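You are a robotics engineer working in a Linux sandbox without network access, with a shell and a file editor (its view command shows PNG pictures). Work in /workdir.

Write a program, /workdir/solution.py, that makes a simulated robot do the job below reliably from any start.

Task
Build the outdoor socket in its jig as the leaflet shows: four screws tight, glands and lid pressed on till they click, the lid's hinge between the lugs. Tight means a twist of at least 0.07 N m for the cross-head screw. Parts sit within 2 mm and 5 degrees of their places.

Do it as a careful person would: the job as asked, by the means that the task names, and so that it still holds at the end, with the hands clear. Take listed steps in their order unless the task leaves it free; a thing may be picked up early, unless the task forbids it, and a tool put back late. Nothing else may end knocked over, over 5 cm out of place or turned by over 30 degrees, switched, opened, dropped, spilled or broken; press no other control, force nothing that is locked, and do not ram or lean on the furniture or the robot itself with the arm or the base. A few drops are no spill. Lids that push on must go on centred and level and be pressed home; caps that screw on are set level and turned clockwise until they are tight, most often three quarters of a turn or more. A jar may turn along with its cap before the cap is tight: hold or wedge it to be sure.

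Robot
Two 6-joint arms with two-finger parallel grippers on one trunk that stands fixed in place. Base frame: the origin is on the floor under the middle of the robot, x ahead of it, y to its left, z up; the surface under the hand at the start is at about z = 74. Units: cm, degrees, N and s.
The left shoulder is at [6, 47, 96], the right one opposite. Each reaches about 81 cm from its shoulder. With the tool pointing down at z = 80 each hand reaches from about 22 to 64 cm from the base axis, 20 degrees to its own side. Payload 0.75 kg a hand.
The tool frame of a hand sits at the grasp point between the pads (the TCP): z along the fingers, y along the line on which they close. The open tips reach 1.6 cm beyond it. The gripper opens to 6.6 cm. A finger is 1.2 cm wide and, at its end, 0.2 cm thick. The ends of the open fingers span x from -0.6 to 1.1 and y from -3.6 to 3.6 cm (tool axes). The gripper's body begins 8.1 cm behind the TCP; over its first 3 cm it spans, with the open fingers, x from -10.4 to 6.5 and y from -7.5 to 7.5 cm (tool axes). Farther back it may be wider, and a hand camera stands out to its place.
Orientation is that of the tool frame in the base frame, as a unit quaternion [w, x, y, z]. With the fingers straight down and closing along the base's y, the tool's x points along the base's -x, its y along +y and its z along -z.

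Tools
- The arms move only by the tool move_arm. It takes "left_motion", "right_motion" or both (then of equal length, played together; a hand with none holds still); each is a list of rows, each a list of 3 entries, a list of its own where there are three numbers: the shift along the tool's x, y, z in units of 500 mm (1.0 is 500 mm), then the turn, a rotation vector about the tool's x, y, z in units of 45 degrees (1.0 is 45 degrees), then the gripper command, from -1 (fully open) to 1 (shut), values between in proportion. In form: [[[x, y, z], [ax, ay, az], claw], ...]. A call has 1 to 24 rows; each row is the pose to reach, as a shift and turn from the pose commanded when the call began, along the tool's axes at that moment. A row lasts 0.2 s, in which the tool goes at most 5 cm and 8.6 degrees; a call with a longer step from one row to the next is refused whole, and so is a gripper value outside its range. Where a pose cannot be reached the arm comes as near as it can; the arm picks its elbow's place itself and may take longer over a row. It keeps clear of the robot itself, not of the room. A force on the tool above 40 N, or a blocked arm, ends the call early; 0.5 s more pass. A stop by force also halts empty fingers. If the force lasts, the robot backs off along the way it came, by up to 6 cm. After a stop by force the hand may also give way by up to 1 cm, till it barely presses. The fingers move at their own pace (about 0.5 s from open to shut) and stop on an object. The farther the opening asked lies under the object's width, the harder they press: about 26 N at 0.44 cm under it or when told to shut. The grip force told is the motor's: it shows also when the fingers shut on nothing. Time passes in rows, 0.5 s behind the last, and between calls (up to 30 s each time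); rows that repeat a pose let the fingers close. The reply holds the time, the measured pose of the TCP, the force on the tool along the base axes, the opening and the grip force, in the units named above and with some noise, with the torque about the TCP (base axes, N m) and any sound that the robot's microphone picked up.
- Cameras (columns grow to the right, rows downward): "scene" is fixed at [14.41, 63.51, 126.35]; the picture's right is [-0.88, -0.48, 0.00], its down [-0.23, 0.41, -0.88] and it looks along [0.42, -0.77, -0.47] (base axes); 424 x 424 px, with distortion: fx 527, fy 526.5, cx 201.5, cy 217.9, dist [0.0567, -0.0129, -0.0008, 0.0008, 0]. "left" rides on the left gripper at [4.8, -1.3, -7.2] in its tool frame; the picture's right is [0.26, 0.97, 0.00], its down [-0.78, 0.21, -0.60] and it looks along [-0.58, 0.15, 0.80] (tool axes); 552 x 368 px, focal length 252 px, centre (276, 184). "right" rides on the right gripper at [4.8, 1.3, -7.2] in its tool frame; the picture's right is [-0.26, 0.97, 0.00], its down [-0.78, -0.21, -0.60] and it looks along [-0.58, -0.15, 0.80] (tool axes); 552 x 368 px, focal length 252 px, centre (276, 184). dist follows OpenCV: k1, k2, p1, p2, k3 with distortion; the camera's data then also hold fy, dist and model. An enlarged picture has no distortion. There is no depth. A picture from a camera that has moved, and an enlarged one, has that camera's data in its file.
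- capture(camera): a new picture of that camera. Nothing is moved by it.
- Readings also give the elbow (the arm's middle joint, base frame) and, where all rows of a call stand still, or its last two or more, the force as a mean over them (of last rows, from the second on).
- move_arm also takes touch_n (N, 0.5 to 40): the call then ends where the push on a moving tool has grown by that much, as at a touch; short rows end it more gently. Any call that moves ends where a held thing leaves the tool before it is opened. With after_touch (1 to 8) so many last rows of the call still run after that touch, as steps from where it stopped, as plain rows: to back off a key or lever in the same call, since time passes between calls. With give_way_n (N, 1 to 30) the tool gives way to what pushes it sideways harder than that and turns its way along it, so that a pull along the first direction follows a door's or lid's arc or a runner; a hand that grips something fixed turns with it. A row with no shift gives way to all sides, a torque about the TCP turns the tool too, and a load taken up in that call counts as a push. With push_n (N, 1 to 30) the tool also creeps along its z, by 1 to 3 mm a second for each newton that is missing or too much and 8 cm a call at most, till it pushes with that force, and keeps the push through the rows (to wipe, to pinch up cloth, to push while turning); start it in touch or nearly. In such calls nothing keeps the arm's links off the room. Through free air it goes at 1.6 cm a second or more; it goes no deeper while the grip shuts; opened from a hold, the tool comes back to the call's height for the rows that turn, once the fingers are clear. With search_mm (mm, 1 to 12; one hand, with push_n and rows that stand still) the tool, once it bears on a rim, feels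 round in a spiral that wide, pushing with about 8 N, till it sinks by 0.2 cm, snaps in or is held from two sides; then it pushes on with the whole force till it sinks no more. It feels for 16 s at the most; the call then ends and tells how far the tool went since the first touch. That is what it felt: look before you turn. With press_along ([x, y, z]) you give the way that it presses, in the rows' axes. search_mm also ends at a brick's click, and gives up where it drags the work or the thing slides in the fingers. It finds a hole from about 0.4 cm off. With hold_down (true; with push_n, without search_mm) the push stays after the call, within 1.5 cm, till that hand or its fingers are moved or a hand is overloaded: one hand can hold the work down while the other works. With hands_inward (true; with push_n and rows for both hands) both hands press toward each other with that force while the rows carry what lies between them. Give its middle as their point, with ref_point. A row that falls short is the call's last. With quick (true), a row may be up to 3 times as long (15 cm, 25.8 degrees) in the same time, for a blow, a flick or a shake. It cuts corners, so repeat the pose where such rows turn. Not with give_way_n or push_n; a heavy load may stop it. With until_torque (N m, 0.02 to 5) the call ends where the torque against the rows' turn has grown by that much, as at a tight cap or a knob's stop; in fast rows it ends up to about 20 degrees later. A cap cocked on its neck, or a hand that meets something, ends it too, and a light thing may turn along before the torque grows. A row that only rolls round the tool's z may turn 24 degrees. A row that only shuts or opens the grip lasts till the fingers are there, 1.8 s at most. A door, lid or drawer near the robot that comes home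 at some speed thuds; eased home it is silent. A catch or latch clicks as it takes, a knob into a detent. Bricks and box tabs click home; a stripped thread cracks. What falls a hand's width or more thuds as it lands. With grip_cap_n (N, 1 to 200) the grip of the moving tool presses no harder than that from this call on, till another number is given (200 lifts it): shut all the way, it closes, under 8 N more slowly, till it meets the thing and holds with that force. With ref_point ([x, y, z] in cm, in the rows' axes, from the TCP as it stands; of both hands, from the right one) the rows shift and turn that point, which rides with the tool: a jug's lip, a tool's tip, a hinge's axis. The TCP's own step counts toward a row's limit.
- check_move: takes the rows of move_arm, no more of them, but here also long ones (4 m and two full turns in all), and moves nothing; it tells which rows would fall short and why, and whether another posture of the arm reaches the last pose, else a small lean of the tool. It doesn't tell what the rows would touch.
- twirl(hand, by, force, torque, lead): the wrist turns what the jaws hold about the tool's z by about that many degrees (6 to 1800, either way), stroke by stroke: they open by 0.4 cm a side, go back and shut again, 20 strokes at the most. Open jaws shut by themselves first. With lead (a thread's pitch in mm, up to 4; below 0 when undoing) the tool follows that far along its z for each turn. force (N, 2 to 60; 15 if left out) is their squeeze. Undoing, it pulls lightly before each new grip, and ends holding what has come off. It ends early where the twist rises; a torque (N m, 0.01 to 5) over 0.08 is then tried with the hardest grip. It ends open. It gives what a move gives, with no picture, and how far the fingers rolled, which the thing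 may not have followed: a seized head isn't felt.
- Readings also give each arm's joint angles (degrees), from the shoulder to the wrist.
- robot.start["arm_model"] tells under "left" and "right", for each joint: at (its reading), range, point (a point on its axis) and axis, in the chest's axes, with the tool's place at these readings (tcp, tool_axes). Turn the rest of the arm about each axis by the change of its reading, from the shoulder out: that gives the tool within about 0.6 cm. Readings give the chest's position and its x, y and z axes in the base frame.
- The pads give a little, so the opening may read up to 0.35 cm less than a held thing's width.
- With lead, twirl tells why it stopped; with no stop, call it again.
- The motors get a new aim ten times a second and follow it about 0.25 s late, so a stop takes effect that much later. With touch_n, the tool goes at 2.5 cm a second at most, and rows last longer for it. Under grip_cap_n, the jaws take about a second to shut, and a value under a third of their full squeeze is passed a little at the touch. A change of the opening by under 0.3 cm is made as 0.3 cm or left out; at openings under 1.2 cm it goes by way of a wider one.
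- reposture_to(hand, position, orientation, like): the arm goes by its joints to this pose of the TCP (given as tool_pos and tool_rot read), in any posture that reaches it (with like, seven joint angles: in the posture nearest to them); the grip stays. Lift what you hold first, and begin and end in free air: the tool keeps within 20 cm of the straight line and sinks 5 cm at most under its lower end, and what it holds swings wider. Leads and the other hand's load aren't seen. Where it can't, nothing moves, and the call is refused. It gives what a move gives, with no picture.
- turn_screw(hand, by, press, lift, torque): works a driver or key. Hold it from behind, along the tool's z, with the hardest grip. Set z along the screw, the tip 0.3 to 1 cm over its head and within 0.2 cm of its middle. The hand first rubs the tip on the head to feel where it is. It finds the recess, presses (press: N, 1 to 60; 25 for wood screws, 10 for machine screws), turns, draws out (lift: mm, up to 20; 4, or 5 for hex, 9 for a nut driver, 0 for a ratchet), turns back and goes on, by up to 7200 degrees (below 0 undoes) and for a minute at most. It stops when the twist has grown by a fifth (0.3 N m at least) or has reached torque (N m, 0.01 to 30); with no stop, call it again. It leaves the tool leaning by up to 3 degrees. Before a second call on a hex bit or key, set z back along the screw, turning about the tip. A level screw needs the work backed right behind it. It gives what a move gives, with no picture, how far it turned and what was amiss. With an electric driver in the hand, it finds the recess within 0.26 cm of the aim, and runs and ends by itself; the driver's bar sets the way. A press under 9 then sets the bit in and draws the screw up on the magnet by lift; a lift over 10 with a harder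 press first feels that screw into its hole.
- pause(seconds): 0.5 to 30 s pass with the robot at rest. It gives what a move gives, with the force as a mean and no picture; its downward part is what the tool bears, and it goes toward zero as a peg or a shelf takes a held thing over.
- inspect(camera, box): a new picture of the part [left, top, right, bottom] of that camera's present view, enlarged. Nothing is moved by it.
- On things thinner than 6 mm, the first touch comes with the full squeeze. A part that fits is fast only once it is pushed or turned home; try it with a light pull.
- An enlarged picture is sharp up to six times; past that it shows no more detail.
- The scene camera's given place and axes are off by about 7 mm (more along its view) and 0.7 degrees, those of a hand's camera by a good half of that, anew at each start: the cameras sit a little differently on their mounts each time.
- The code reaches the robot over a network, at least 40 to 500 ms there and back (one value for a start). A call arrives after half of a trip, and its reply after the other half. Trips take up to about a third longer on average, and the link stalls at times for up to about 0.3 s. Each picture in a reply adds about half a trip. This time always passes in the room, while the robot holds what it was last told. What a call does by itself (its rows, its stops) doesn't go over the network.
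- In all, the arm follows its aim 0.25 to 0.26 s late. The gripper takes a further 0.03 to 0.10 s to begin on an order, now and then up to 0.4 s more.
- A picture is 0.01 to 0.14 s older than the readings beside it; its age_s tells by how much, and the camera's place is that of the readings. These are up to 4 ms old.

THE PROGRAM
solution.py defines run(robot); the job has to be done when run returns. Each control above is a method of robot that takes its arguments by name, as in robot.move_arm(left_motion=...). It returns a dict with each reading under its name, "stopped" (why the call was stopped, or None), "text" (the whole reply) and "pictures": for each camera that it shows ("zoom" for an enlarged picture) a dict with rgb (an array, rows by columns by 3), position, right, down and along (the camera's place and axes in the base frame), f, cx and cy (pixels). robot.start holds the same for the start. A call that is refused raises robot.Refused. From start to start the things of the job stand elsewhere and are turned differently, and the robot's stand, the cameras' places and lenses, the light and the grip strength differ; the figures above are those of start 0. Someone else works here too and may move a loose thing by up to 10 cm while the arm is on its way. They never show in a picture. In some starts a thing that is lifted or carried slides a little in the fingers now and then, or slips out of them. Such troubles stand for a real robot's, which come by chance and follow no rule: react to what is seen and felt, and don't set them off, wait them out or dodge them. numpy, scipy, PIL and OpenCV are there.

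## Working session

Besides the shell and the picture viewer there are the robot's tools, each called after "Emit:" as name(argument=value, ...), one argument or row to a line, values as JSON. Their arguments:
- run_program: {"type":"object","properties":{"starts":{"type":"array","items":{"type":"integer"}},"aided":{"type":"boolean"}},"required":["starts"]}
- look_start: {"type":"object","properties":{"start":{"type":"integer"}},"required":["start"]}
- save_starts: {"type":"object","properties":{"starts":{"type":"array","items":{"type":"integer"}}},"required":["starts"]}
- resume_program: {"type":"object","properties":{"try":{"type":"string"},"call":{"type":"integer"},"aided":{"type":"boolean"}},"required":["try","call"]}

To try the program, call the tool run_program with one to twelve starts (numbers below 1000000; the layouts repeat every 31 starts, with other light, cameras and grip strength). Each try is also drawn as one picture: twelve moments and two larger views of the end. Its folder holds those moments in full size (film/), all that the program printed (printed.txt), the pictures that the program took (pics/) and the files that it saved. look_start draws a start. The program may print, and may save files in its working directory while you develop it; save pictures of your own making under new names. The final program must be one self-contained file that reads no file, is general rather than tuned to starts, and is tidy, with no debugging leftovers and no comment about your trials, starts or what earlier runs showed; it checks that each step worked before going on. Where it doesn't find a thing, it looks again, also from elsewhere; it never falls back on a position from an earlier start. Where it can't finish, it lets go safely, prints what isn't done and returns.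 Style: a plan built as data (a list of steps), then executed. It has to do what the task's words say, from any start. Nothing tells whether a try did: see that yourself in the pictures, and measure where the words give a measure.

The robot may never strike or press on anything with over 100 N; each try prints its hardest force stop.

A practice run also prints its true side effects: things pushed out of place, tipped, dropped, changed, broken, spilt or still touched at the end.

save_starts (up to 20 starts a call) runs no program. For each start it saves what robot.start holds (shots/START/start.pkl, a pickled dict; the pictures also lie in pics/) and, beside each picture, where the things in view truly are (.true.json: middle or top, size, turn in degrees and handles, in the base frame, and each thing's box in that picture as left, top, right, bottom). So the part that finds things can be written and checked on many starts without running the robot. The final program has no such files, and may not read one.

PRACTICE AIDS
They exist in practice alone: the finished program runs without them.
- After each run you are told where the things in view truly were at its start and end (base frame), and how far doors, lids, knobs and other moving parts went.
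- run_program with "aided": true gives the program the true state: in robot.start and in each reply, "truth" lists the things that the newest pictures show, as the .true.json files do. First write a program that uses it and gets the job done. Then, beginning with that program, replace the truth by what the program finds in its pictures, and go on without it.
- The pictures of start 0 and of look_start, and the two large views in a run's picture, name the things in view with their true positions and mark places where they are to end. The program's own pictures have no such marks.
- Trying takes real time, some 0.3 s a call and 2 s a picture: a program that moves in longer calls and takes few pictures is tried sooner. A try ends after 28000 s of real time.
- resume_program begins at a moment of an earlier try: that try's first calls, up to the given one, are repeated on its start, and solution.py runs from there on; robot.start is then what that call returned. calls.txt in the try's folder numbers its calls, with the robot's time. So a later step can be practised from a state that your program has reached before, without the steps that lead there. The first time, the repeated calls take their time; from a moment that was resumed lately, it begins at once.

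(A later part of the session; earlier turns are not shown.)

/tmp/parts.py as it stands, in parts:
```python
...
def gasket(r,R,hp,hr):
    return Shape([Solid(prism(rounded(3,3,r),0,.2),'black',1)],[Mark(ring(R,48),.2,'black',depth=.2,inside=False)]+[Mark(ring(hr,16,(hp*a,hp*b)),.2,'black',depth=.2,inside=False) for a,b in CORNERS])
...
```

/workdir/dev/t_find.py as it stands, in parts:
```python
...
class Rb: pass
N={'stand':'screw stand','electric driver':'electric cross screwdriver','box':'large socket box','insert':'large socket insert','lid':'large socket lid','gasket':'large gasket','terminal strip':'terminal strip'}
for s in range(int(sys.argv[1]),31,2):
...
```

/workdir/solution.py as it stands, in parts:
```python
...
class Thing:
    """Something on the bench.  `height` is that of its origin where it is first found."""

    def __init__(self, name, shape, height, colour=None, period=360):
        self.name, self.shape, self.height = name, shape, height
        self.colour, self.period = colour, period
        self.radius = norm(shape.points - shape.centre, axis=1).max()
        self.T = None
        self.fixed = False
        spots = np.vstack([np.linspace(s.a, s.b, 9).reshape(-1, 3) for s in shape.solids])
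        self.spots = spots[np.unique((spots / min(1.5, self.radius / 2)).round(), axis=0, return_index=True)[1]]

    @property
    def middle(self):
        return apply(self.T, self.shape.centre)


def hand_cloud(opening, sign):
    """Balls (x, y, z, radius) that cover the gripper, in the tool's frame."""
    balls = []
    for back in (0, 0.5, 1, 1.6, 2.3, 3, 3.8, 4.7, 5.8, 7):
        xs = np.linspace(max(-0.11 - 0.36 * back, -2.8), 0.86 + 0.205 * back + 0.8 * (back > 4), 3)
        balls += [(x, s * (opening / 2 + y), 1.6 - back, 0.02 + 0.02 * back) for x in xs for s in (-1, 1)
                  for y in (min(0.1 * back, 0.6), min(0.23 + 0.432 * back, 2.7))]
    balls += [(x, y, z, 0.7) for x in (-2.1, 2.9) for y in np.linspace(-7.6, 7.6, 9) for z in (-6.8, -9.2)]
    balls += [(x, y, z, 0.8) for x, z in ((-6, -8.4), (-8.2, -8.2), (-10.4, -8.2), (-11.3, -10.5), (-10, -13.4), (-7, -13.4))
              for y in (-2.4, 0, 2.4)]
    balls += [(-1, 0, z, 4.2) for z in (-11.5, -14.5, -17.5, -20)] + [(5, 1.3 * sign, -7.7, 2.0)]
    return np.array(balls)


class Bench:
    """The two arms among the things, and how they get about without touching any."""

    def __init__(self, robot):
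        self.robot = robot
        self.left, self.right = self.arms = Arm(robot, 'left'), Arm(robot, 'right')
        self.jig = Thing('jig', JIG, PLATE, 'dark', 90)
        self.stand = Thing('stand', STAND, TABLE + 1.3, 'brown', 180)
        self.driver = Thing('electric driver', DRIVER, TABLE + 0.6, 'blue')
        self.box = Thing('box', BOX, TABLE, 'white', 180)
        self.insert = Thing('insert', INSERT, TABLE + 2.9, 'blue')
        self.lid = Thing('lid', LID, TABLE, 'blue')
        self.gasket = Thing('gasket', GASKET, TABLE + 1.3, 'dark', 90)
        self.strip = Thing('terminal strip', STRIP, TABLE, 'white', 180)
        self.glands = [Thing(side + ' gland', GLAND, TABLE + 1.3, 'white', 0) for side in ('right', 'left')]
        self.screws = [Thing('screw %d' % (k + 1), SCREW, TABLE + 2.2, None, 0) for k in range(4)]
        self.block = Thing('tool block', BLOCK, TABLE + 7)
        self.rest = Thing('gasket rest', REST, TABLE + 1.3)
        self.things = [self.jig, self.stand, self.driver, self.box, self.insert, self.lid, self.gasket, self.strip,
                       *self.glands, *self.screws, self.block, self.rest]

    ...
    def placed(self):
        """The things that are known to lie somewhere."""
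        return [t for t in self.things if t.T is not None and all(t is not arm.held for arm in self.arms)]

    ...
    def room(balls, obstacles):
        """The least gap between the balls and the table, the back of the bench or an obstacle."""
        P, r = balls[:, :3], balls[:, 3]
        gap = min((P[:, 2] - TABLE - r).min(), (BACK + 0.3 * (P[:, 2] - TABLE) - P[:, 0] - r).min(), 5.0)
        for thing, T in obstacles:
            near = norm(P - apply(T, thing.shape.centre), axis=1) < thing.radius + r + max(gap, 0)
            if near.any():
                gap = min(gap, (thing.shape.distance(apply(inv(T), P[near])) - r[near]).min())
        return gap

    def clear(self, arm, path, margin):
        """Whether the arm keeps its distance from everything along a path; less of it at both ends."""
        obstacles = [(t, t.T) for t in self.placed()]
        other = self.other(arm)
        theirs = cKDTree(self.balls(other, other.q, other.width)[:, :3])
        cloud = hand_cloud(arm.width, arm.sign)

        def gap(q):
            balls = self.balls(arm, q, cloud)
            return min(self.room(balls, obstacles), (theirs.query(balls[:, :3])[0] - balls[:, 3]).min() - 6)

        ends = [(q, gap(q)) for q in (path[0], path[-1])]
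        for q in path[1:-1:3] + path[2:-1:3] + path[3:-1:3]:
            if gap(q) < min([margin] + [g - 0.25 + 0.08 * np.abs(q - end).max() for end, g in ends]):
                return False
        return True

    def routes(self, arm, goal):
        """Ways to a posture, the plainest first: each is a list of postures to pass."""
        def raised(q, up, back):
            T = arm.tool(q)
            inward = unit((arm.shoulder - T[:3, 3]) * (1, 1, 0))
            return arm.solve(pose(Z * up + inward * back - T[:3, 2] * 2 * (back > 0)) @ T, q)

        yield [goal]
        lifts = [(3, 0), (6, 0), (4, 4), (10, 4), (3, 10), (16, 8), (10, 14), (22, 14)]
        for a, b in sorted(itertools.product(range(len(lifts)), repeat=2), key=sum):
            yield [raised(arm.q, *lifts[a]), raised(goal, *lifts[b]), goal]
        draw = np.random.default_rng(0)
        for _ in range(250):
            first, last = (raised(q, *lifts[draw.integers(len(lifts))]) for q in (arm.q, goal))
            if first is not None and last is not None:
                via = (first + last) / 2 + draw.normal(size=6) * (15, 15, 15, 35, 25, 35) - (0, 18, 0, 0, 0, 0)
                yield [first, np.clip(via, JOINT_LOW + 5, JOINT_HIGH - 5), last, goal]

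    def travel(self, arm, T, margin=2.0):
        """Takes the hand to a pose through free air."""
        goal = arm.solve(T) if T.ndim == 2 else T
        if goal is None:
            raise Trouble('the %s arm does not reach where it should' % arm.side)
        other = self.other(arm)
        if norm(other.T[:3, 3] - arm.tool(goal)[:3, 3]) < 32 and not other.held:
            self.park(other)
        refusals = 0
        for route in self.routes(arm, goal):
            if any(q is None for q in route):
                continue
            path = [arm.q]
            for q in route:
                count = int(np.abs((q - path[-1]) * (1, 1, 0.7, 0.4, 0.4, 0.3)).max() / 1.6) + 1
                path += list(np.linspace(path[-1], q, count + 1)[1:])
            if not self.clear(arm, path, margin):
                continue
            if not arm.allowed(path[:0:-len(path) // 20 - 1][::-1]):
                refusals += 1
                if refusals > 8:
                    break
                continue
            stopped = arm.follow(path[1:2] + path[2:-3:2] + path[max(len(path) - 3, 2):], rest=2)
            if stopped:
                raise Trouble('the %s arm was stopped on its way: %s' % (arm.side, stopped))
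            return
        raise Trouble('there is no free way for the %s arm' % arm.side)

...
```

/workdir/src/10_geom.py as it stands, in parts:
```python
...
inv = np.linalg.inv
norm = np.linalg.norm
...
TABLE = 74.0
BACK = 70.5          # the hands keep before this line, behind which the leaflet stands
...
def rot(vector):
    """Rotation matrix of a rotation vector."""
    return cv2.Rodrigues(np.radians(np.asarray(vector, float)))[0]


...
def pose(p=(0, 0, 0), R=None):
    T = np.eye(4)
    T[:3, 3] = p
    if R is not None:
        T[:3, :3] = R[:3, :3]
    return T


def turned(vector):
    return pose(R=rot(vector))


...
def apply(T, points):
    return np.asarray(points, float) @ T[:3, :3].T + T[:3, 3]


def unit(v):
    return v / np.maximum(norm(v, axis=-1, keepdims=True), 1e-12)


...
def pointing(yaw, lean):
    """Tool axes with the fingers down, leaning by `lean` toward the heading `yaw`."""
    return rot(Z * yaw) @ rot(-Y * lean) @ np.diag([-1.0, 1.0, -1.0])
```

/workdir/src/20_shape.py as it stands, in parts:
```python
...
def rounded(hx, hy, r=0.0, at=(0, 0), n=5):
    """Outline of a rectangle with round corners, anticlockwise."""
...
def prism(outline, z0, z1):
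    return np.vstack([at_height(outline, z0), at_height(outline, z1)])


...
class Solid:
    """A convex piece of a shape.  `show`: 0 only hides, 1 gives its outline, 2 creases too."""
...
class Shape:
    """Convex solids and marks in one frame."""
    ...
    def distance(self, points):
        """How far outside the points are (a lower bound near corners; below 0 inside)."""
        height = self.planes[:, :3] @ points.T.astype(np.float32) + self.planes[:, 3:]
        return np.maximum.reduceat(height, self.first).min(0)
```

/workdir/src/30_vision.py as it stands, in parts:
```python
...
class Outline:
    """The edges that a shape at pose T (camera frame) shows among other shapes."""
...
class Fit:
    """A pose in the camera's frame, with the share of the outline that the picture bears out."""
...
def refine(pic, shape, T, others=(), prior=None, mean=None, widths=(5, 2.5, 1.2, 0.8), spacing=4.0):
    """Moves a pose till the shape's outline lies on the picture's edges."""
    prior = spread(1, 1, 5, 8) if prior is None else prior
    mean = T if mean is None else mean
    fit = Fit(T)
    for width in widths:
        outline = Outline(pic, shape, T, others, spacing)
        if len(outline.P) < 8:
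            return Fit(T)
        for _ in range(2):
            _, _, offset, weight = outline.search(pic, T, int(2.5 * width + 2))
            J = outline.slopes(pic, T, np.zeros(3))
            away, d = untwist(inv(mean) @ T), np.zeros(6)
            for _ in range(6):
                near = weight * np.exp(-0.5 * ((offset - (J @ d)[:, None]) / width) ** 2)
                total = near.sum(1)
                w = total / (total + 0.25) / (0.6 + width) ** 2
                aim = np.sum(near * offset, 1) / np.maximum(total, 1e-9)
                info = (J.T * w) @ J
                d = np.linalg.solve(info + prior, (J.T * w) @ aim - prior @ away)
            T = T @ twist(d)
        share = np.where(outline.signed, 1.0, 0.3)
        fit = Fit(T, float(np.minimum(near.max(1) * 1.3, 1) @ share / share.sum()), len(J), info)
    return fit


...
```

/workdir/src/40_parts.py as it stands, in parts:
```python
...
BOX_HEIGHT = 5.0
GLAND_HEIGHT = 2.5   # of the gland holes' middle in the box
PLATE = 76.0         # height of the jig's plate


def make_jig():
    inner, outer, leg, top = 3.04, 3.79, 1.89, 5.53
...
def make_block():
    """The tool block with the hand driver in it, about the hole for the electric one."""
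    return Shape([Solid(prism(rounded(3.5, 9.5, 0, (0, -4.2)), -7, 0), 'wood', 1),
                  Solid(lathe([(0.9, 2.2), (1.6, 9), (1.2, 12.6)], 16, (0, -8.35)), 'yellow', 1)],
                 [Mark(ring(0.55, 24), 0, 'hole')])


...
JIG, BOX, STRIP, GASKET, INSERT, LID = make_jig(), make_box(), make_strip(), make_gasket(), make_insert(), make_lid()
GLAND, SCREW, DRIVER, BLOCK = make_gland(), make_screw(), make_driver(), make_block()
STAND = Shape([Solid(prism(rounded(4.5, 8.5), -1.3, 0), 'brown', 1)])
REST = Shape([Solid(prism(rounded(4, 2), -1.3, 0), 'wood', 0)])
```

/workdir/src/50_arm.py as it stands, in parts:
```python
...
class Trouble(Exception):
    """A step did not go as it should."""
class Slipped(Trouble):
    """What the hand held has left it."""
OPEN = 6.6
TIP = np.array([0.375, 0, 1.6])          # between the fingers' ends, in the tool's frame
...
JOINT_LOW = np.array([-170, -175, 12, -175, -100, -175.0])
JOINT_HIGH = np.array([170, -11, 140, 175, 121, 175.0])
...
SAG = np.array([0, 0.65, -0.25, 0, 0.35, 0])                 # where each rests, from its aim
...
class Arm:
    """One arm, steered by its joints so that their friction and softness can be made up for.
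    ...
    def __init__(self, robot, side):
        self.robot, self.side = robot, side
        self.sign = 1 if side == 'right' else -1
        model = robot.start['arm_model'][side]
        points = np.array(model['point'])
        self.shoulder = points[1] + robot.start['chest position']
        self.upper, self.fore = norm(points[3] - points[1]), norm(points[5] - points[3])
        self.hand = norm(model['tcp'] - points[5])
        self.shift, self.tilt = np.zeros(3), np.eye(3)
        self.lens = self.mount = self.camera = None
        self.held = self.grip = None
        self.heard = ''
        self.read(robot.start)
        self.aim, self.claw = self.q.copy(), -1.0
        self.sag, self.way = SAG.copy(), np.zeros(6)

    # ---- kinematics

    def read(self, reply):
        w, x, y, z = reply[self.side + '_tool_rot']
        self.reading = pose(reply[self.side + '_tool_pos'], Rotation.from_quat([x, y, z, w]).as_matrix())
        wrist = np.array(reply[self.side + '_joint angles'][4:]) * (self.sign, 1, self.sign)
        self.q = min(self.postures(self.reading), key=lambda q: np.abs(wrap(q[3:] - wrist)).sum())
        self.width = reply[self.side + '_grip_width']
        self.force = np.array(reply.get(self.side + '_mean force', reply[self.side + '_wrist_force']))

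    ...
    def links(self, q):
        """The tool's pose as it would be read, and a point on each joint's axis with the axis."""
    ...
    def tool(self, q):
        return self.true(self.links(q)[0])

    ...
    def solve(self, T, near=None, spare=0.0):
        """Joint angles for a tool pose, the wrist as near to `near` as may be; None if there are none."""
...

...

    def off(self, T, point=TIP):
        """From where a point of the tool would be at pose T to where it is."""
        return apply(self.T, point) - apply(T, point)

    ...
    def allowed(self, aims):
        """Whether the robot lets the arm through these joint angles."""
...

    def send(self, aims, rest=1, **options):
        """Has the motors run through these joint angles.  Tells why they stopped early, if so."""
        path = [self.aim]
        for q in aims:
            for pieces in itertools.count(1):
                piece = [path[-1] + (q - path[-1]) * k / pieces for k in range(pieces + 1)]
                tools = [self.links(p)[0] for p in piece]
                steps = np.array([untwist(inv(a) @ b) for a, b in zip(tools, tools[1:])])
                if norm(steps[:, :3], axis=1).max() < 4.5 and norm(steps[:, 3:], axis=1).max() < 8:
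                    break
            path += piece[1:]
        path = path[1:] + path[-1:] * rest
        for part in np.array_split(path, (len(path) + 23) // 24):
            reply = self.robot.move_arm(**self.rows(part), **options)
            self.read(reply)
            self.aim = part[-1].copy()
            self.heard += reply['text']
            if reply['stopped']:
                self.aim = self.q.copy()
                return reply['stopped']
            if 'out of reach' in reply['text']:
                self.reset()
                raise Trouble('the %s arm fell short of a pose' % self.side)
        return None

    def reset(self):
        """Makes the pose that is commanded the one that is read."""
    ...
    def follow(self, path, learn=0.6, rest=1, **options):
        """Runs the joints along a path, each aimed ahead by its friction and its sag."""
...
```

```bash
cd /workdir; export OMP_NUM_THREADS=1 OPENBLAS_NUM_THREADS=1; python3 - <<'E'
import re
def sub(f,a,b,n=1):
    s=open(f).read(); assert s.count(a)>=1,(f,a); open(f,'w').write(s.replace(a,b) if n==0 else s.replace(a,b,n))
# calibrated weights
sub('src/30_vision.py','''    fit = Fit(T)
    for width in widths:
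        outline = Outline(pic, shape, T, others, spacing)
        if len(outline.P) < 8:
            return Fit(T)
''','''    fit = Fit(T)
    blur = np.hypot(0.4, 0.008 * pic.f / max(apply(T, shape.centre)[2], 3))
    for width in widths:
        outline = Outline(pic, shape, T, others, spacing)
        if len(outline.P) < 8:
            return Fit(T)
        trust = 60 / (60 + len(outline.P) * spacing / 4) / (blur + 0.3 * width) ** 2
''')
sub('src/30_vision.py','w = total / (total + 0.25) / (0.6 + width) ** 2','w = trust * total / (total + 0.25)')
sub('src/50_arm.py','''        self.sag, self.way = SAG.copy(), np.zeros(6)
''','''        self.sag, self.way = SAG.copy(), np.zeros(6)
        self.sighted = self.q + 100
''')
sub('src/50_arm.py','''    def off(self, T, point=TIP):''','''    def doubt(self):
        """By how many cm and degrees the hand's pose may be off, from how it has moved since it was corrected."""
        moved = np.abs(self.q - self.sighted) @ (1, 1, 0.6, 0.3, 0.3, 0.2)
        return min(0.05 + 0.015 * moved, 1.0), min(0.3 + 0.03 * moved, 3.0)

    def off(self, T, point=TIP):''')
sub('src/50_arm.py','''            self.heard += reply['text']
            if reply['stopped']:
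                self.aim = self.q.copy()
                return reply['stopped']
''','''            self.heard += reply['text']
            if reply['stopped']:
                self.aim = self.q.copy()
            if self.held and self.width < self.grasped - 0.6:
                lost, self.held = self.held, None
                lost.T = None
                raise Slipped('the %s slipped out of the fingers' % lost.name)
            if reply['stopped']:
                return reply['stopped']
''')
sub('src/50_arm.py','self.held = self.grip = None','self.held = self.grip = self.grasped = None')
E
cat > src/60_cell.py <<'E'

# ---------------------------------------------------------------- the bench

class Thing:
    """Something on the bench.  `height` is that of its origin where it is first found.

    It looks the same again after a turn by `period`; 0 stands for any turn.
    """

    def __init__(self, name, shape, height, colour=None, period=360):
        self.name, self.shape, self.height = name, shape, height
        self.colour, self.period = colour, period
        self.radius = norm(shape.points - shape.centre, axis=1).max()
        self.T = None
        self.fixed = False
        self.holds = []
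        spots = np.vstack([np.linspace(s.a, s.b, 9).reshape(-1, 3) for s in shape.solids])
        self.spots = spots[np.unique((spots / min(1.5, self.radius / 2)).round(), axis=0, return_index=True)[1]]

    @property
    def middle(self):
        return apply(self.T, self.shape.centre)

    def put(self, T):
        """Notes where the thing lies, and with it all that comes with it."""
        self.T = T
        for thing, place in self.holds:
            thing.T = None if T is None else T @ place

    def alike(self, T):
        """The poses in which the thing looks as it does at T."""
        return [T @ turned(Z * a) for a in np.arange(0, 360, self.period or 10)]


class Grip:
    """A way to hold a part: the fingers' ends meet it `ahead` of its axis at height z."""

    def __init__(self, width, opening, z, heading, lean, flipped, ahead=0.0, cost=0.0):
        R = pointing(heading, lean) @ rot(Z * 180 * flipped)
        self.T = pose(rot(Z * heading) @ (ahead, 0, z) - R @ TIP, R)
        self.width, self.opening, self.lean, self.flipped = width, opening, lean, flipped
        self.cost = cost + lean / 60


def grips(width, opening, z, headings, leans, ahead=(0,), plain=0.0):
    """All of these grips.  `ahead` is given per degree of lean; `plain` is the cost of an unflipped hand."""
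    return [Grip(width, opening, z, heading, lean, flipped, share * lean, (not flipped) * plain + 4 * share)
            for heading in headings for lean in leans for flipped in (True, False) for share in ahead
            if lean or not share]


class Part(Thing):
    """A part of the socket.  `seat` is its place in the jig; it comes there along its axis from `lift` away."""

    def __init__(self, name, shape, height, colour, period, seat, lift, ways, squeeze=200):
        super().__init__(name, shape, height, colour, period)
        self.seat, self.lift, self.grips, self.squeeze = seat, lift, ways, squeeze


@functools.lru_cache(maxsize=32)
def hand_cloud(opening, sign):
    """Balls (x, y, z, radius) that cover the gripper, in the tool's frame."""
    balls = []
    for back in np.r_[0:4.6:0.3, 5, 5.8, 7]:
        xs = np.linspace(max(-0.11 - 0.36 * back, -2.8), 0.86 + 0.205 * back + 0.8 * (back > 4.6), 3)
        ys = np.linspace(min(0.1 * back, 0.6), min(0.23 + 0.432 * back, 2.7), 2 + (back > 1.5))
        balls += [(x, s * (opening / 2 + y), 1.6 - back, 0) for x in xs for s in (-1, 1) for y in ys]
    balls += [(x, y, z, 0.7) for x in (-2.1, 2.9) for y in np.linspace(-7.6, 7.6, 9) for z in (-6.8, -9.2)]
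    balls += [(x, y, z, 0.8) for x, z in ((-6, -8.4), (-8.2, -8.2), (-10.4, -8.2), (-11.3, -10.5), (-10, -13.4), (-7, -13.4))
              for y in (-2.4, 0, 2.4)]
    balls += [(-1, 0, z, 4.2) for z in (-11.5, -14.5, -17.5, -20)] + [(5, 1.3 * sign, -7.7, 2.0)]
    return np.array(balls)


class Bench:
    """The two arms among the things, and how they get about without touching any."""

    def __init__(self, robot):
        self.robot = robot
        self.left, self.right = self.arms = Arm(robot, 'left'), Arm(robot, 'right')
        leans, sides = (0, 8, 15, 22, 29, 36), (0, 90, 180, 270)
        self.jig = Thing('jig', JIG, PLATE, 'dark', 90)
        self.stand = Thing('stand', STAND, TABLE + 1.3, 'brown')
        self.driver = Thing('electric driver', DRIVER, TABLE + 0.6, 'blue')
        self.block = Thing('tool block', BLOCK, TABLE + 7)
        self.rest = Thing('gasket rest', REST, TABLE + 1.3)
        self.box = Part('box', BOX, TABLE, 'white', 180, np.eye(4), 7.2,
                        grips(6.0, OPEN, 3.9, sides, leans, (0, 0.03), 0.6))
        self.strip = Part('terminal strip', STRIP, TABLE, 'white', 180, pose(Z * 0.3), 6.5,
                          grips(1.6, 3.0, 0.85, (0, 180), leans, (0, 0.045)))
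        self.glands = [Part(side + ' gland', GLAND, TABLE + 1.3, 'white', 0, pose((0, 3 * s, GLAND_HEIGHT), rot(X * -90 * s)),
                            2.2, grips(2.2, 3.4, 0.45, (0,), (30, 38, 45, 52, 60))) for side, s in (('right', -1), ('left', 1))]
        self.gasket = Part('gasket', GASKET, TABLE + 1.3, 'dark', 90, pose(Z * BOX_HEIGHT), 2.5,
                           grips(6.0, OPEN, 0, sides, leans, plain=0.3), 8)
        self.insert = Part('insert', INSERT, TABLE + 2.9, 'blue', 360, pose(Z * (BOX_HEIGHT + 0.2)), 4.8,
                           grips(6.0, OPEN, 0, (0, 180), leans, plain=0.3))
        self.lid = Part('lid', LID, TABLE, 'blue', 360, pose(Z * (BOX_HEIGHT + 0.7)), 3.0,
                        grips(5.3, OPEN, 0.3, (0, 180), leans, plain=0.3))
        self.screws = [Thing('screw %d' % (k + 1), SCREW, TABLE + 2.2, None, 0) for k in range(4)]
        self.stand.holds = [(t, pose(p)) for t, p in zip(self.glands + self.screws, GLAND_PLACES + SCREW_PLACES)]
        self.driver.holds = [(self.block, pose(Z * 6.4))]
        self.gasket.holds = [(self.rest, np.eye(4))]
        self.things = [self.jig, self.stand, self.driver, self.box, self.insert, self.lid, self.gasket, self.strip,
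                       *self.glands, *self.screws, self.block, self.rest]

    def other(self, arm):
        return self.left if arm is self.right else self.right

    def placed(self, *but):
        """The things that are known to lie somewhere."""
        return [t for t in self.things if t.T is not None and t not in but and all(t is not arm.held for arm in self.arms)]

    @staticmethod
    def balls(arm, q, opening, carried=True):
        T = arm.tool(q)
        elbow, wrist = arm.links(q)[1][2:4] + arm.shift
        cloud = hand_cloud(round(opening, 1), arm.sign)
        parts = [np.c_[apply(T, cloud[:, :3]), cloud[:, 3]], np.c_[np.linspace(wrist, elbow, 7)[1:], np.full(6, 4.5)]]
        if carried and arm.held:
            parts.append(np.c_[apply(T @ arm.grip, arm.held.spots), np.full(len(arm.held.spots), 0.3)])
        return np.vstack(parts)

    @staticmethod
    def room(balls, obstacles, tips=True):
        """The least gap between the balls and the table, the back of the bench or an obstacle."""
        P, r = balls[:, :3], balls[:, 3]
        low = P[:, 2] - TABLE - r + (not tips) * (r == 0) * 5
        gap = min(low.min(), (BACK + 0.3 * (P[:, 2] - TABLE) - P[:, 0] - r).min(), 5.0)
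        for thing in obstacles:
            near = norm(P - thing.middle, axis=1) < thing.radius + r + max(gap, 0)
            if near.any():
                gap = min(gap, (thing.shape.distance(apply(inv(thing.T), P[near])) - r[near]).min())
        return gap

    def clear(self, arm, path, margin):
        """Whether the arm keeps its distance from everything along a path; less of it at both ends."""
        obstacles = self.placed()
        other = self.other(arm)
        theirs = cKDTree(self.balls(other, other.q, other.width)[:, :3])

        def gap(q):
            balls = self.balls(arm, q, arm.width)
            return min(self.room(balls, obstacles), (theirs.query(balls[::4, :3])[0] - balls[::4, 3]).min() - 6)

        ends = [(q, gap(q)) for q in (path[0], path[-1])]
        for q in path[1:-1:3] + path[2:-1:3] + path[3:-1:3]:
            if gap(q) < min([margin] + [g - 0.25 + 0.08 * np.abs(q - end).max() for end, g in ends]):
                return False
        return True

    def routes(self, arm, goal):
        """Ways to a posture, the plainest first: each is a list of postures to pass."""
        def raised(q, up, back):
            T = arm.tool(q)
            inward = unit((arm.shoulder - T[:3, 3]) * (1, 1, 0))
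            return arm.solve(pose(Z * up + inward * back - T[:3, 2] * 2 * (back > 0)) @ T, q)

        yield [goal]
        lifts = [(3, 0), (6, 0), (4, 4), (10, 4), (3, 10), (16, 8), (10, 14), (22, 14)]
        for a, b in sorted(itertools.product(range(len(lifts)), repeat=2), key=sum):
            yield [raised(arm.q, *lifts[a]), raised(goal, *lifts[b]), goal]
        draw = np.random.default_rng(0)
        for _ in range(250):
            first, last = (raised(q, *lifts[draw.integers(len(lifts))]) for q in (arm.q, goal))
            if first is not None and last is not None:
                via = (first + last) / 2 + draw.normal(size=6) * (15, 15, 15, 35, 25, 35) - (0, 18, 0, 0, 0, 0)
                yield [first, np.clip(via, JOINT_LOW + 5, JOINT_HIGH - 5), last, goal]

    def travel(self, arm, T, margin=2.0):
        """Takes the hand to a pose or a posture through free air."""
        goal = arm.solve(T) if T.ndim == 2 else T
        if goal is None:
            raise Trouble('the %s arm does not reach where it should' % arm.side)
        other = self.other(arm)
        if norm(other.T[:3, 3] - arm.tool(goal)[:3, 3]) < 32 and not other.held:
            self.park(other)
        refusals = 0
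        for route in self.routes(arm, goal):
            if any(q is None for q in route):
                continue
            path = [arm.q]
            for q in route:
                count = int(np.abs((q - path[-1]) * (1, 1, 0.7, 0.4, 0.4, 0.3)).max() / 1.6) + 1
                path += list(np.linspace(path[-1], q, count + 1)[1:])
            if not self.clear(arm, path, margin):
                continue
            if not arm.allowed(path[:0:-len(path) // 20 - 1][::-1]):
                refusals += 1
                if refusals > 8:
                    break
                continue
            stopped = arm.follow(path[1:2] + path[2:-3:2] + path[max(len(path) - 3, 2):], rest=2)
            if stopped:
                raise Trouble('the %s arm was stopped on its way: %s' % (arm.side, stopped))
            return
        raise Trouble('there is no free way for the %s arm' % arm.side)

    def park(self, arm):
        T = pose((28, -30 * arm.sign, 106), pointing(20 * arm.sign, 5))
        if norm(arm.off(T)) > 4:
            self.travel(arm, T)
E
python3 - <<'E'
def sub(f,a,b,n=1):
    s=open(f).read(); assert s.count(a)>=1,(f,a); open(f,'w').write(s.replace(a,b) if n==0 else s.replace(a,b,n))
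sub('/workdir/src/40_parts.py','''STAND = Shape([Solid(prism(rounded(4.5, 8.5), -1.3, 0), 'brown', 1)])
REST = Shape([Solid(prism(rounded(4, 2), -1.3, 0), 'wood', 0)])''','''STAND = Shape([Solid(prism(rounded(4.5, 8.5), -1.3, 0), 'brown', 1)])
FULL_STAND = Shape(STAND.solids + [Solid(GLAND.solids[1].points + p, 'white', 1) for p in GLAND_PLACES]
                   + [Solid(SCREW.solids[0].points + p, 'bright', 1) for p in SCREW_PLACES])
REST = Shape([Solid(prism(rounded(*half), -1.3, -0.4), 'wood', 0) for half in ((4, 2), (2, 4))])''')
sub('/workdir/src/40_parts.py','''PLATE = 76.0         # height of the jig's plate
''','''PLATE = 76.0         # height of the jig's plate
GLAND_PLACES = [(2.0, y, 0) for y in (-3.52, 3.68)]                  # on the stand
SCREW_PLACES = [(-2.19, y, 0.9) for y in (5.5, 1.9, -1.7, -5.3)]
''')
sub('/workdir/src/60_cell.py',"Thing('stand', STAND,","Thing('stand', FULL_STAND,")
E
```

```text
(no output)
```

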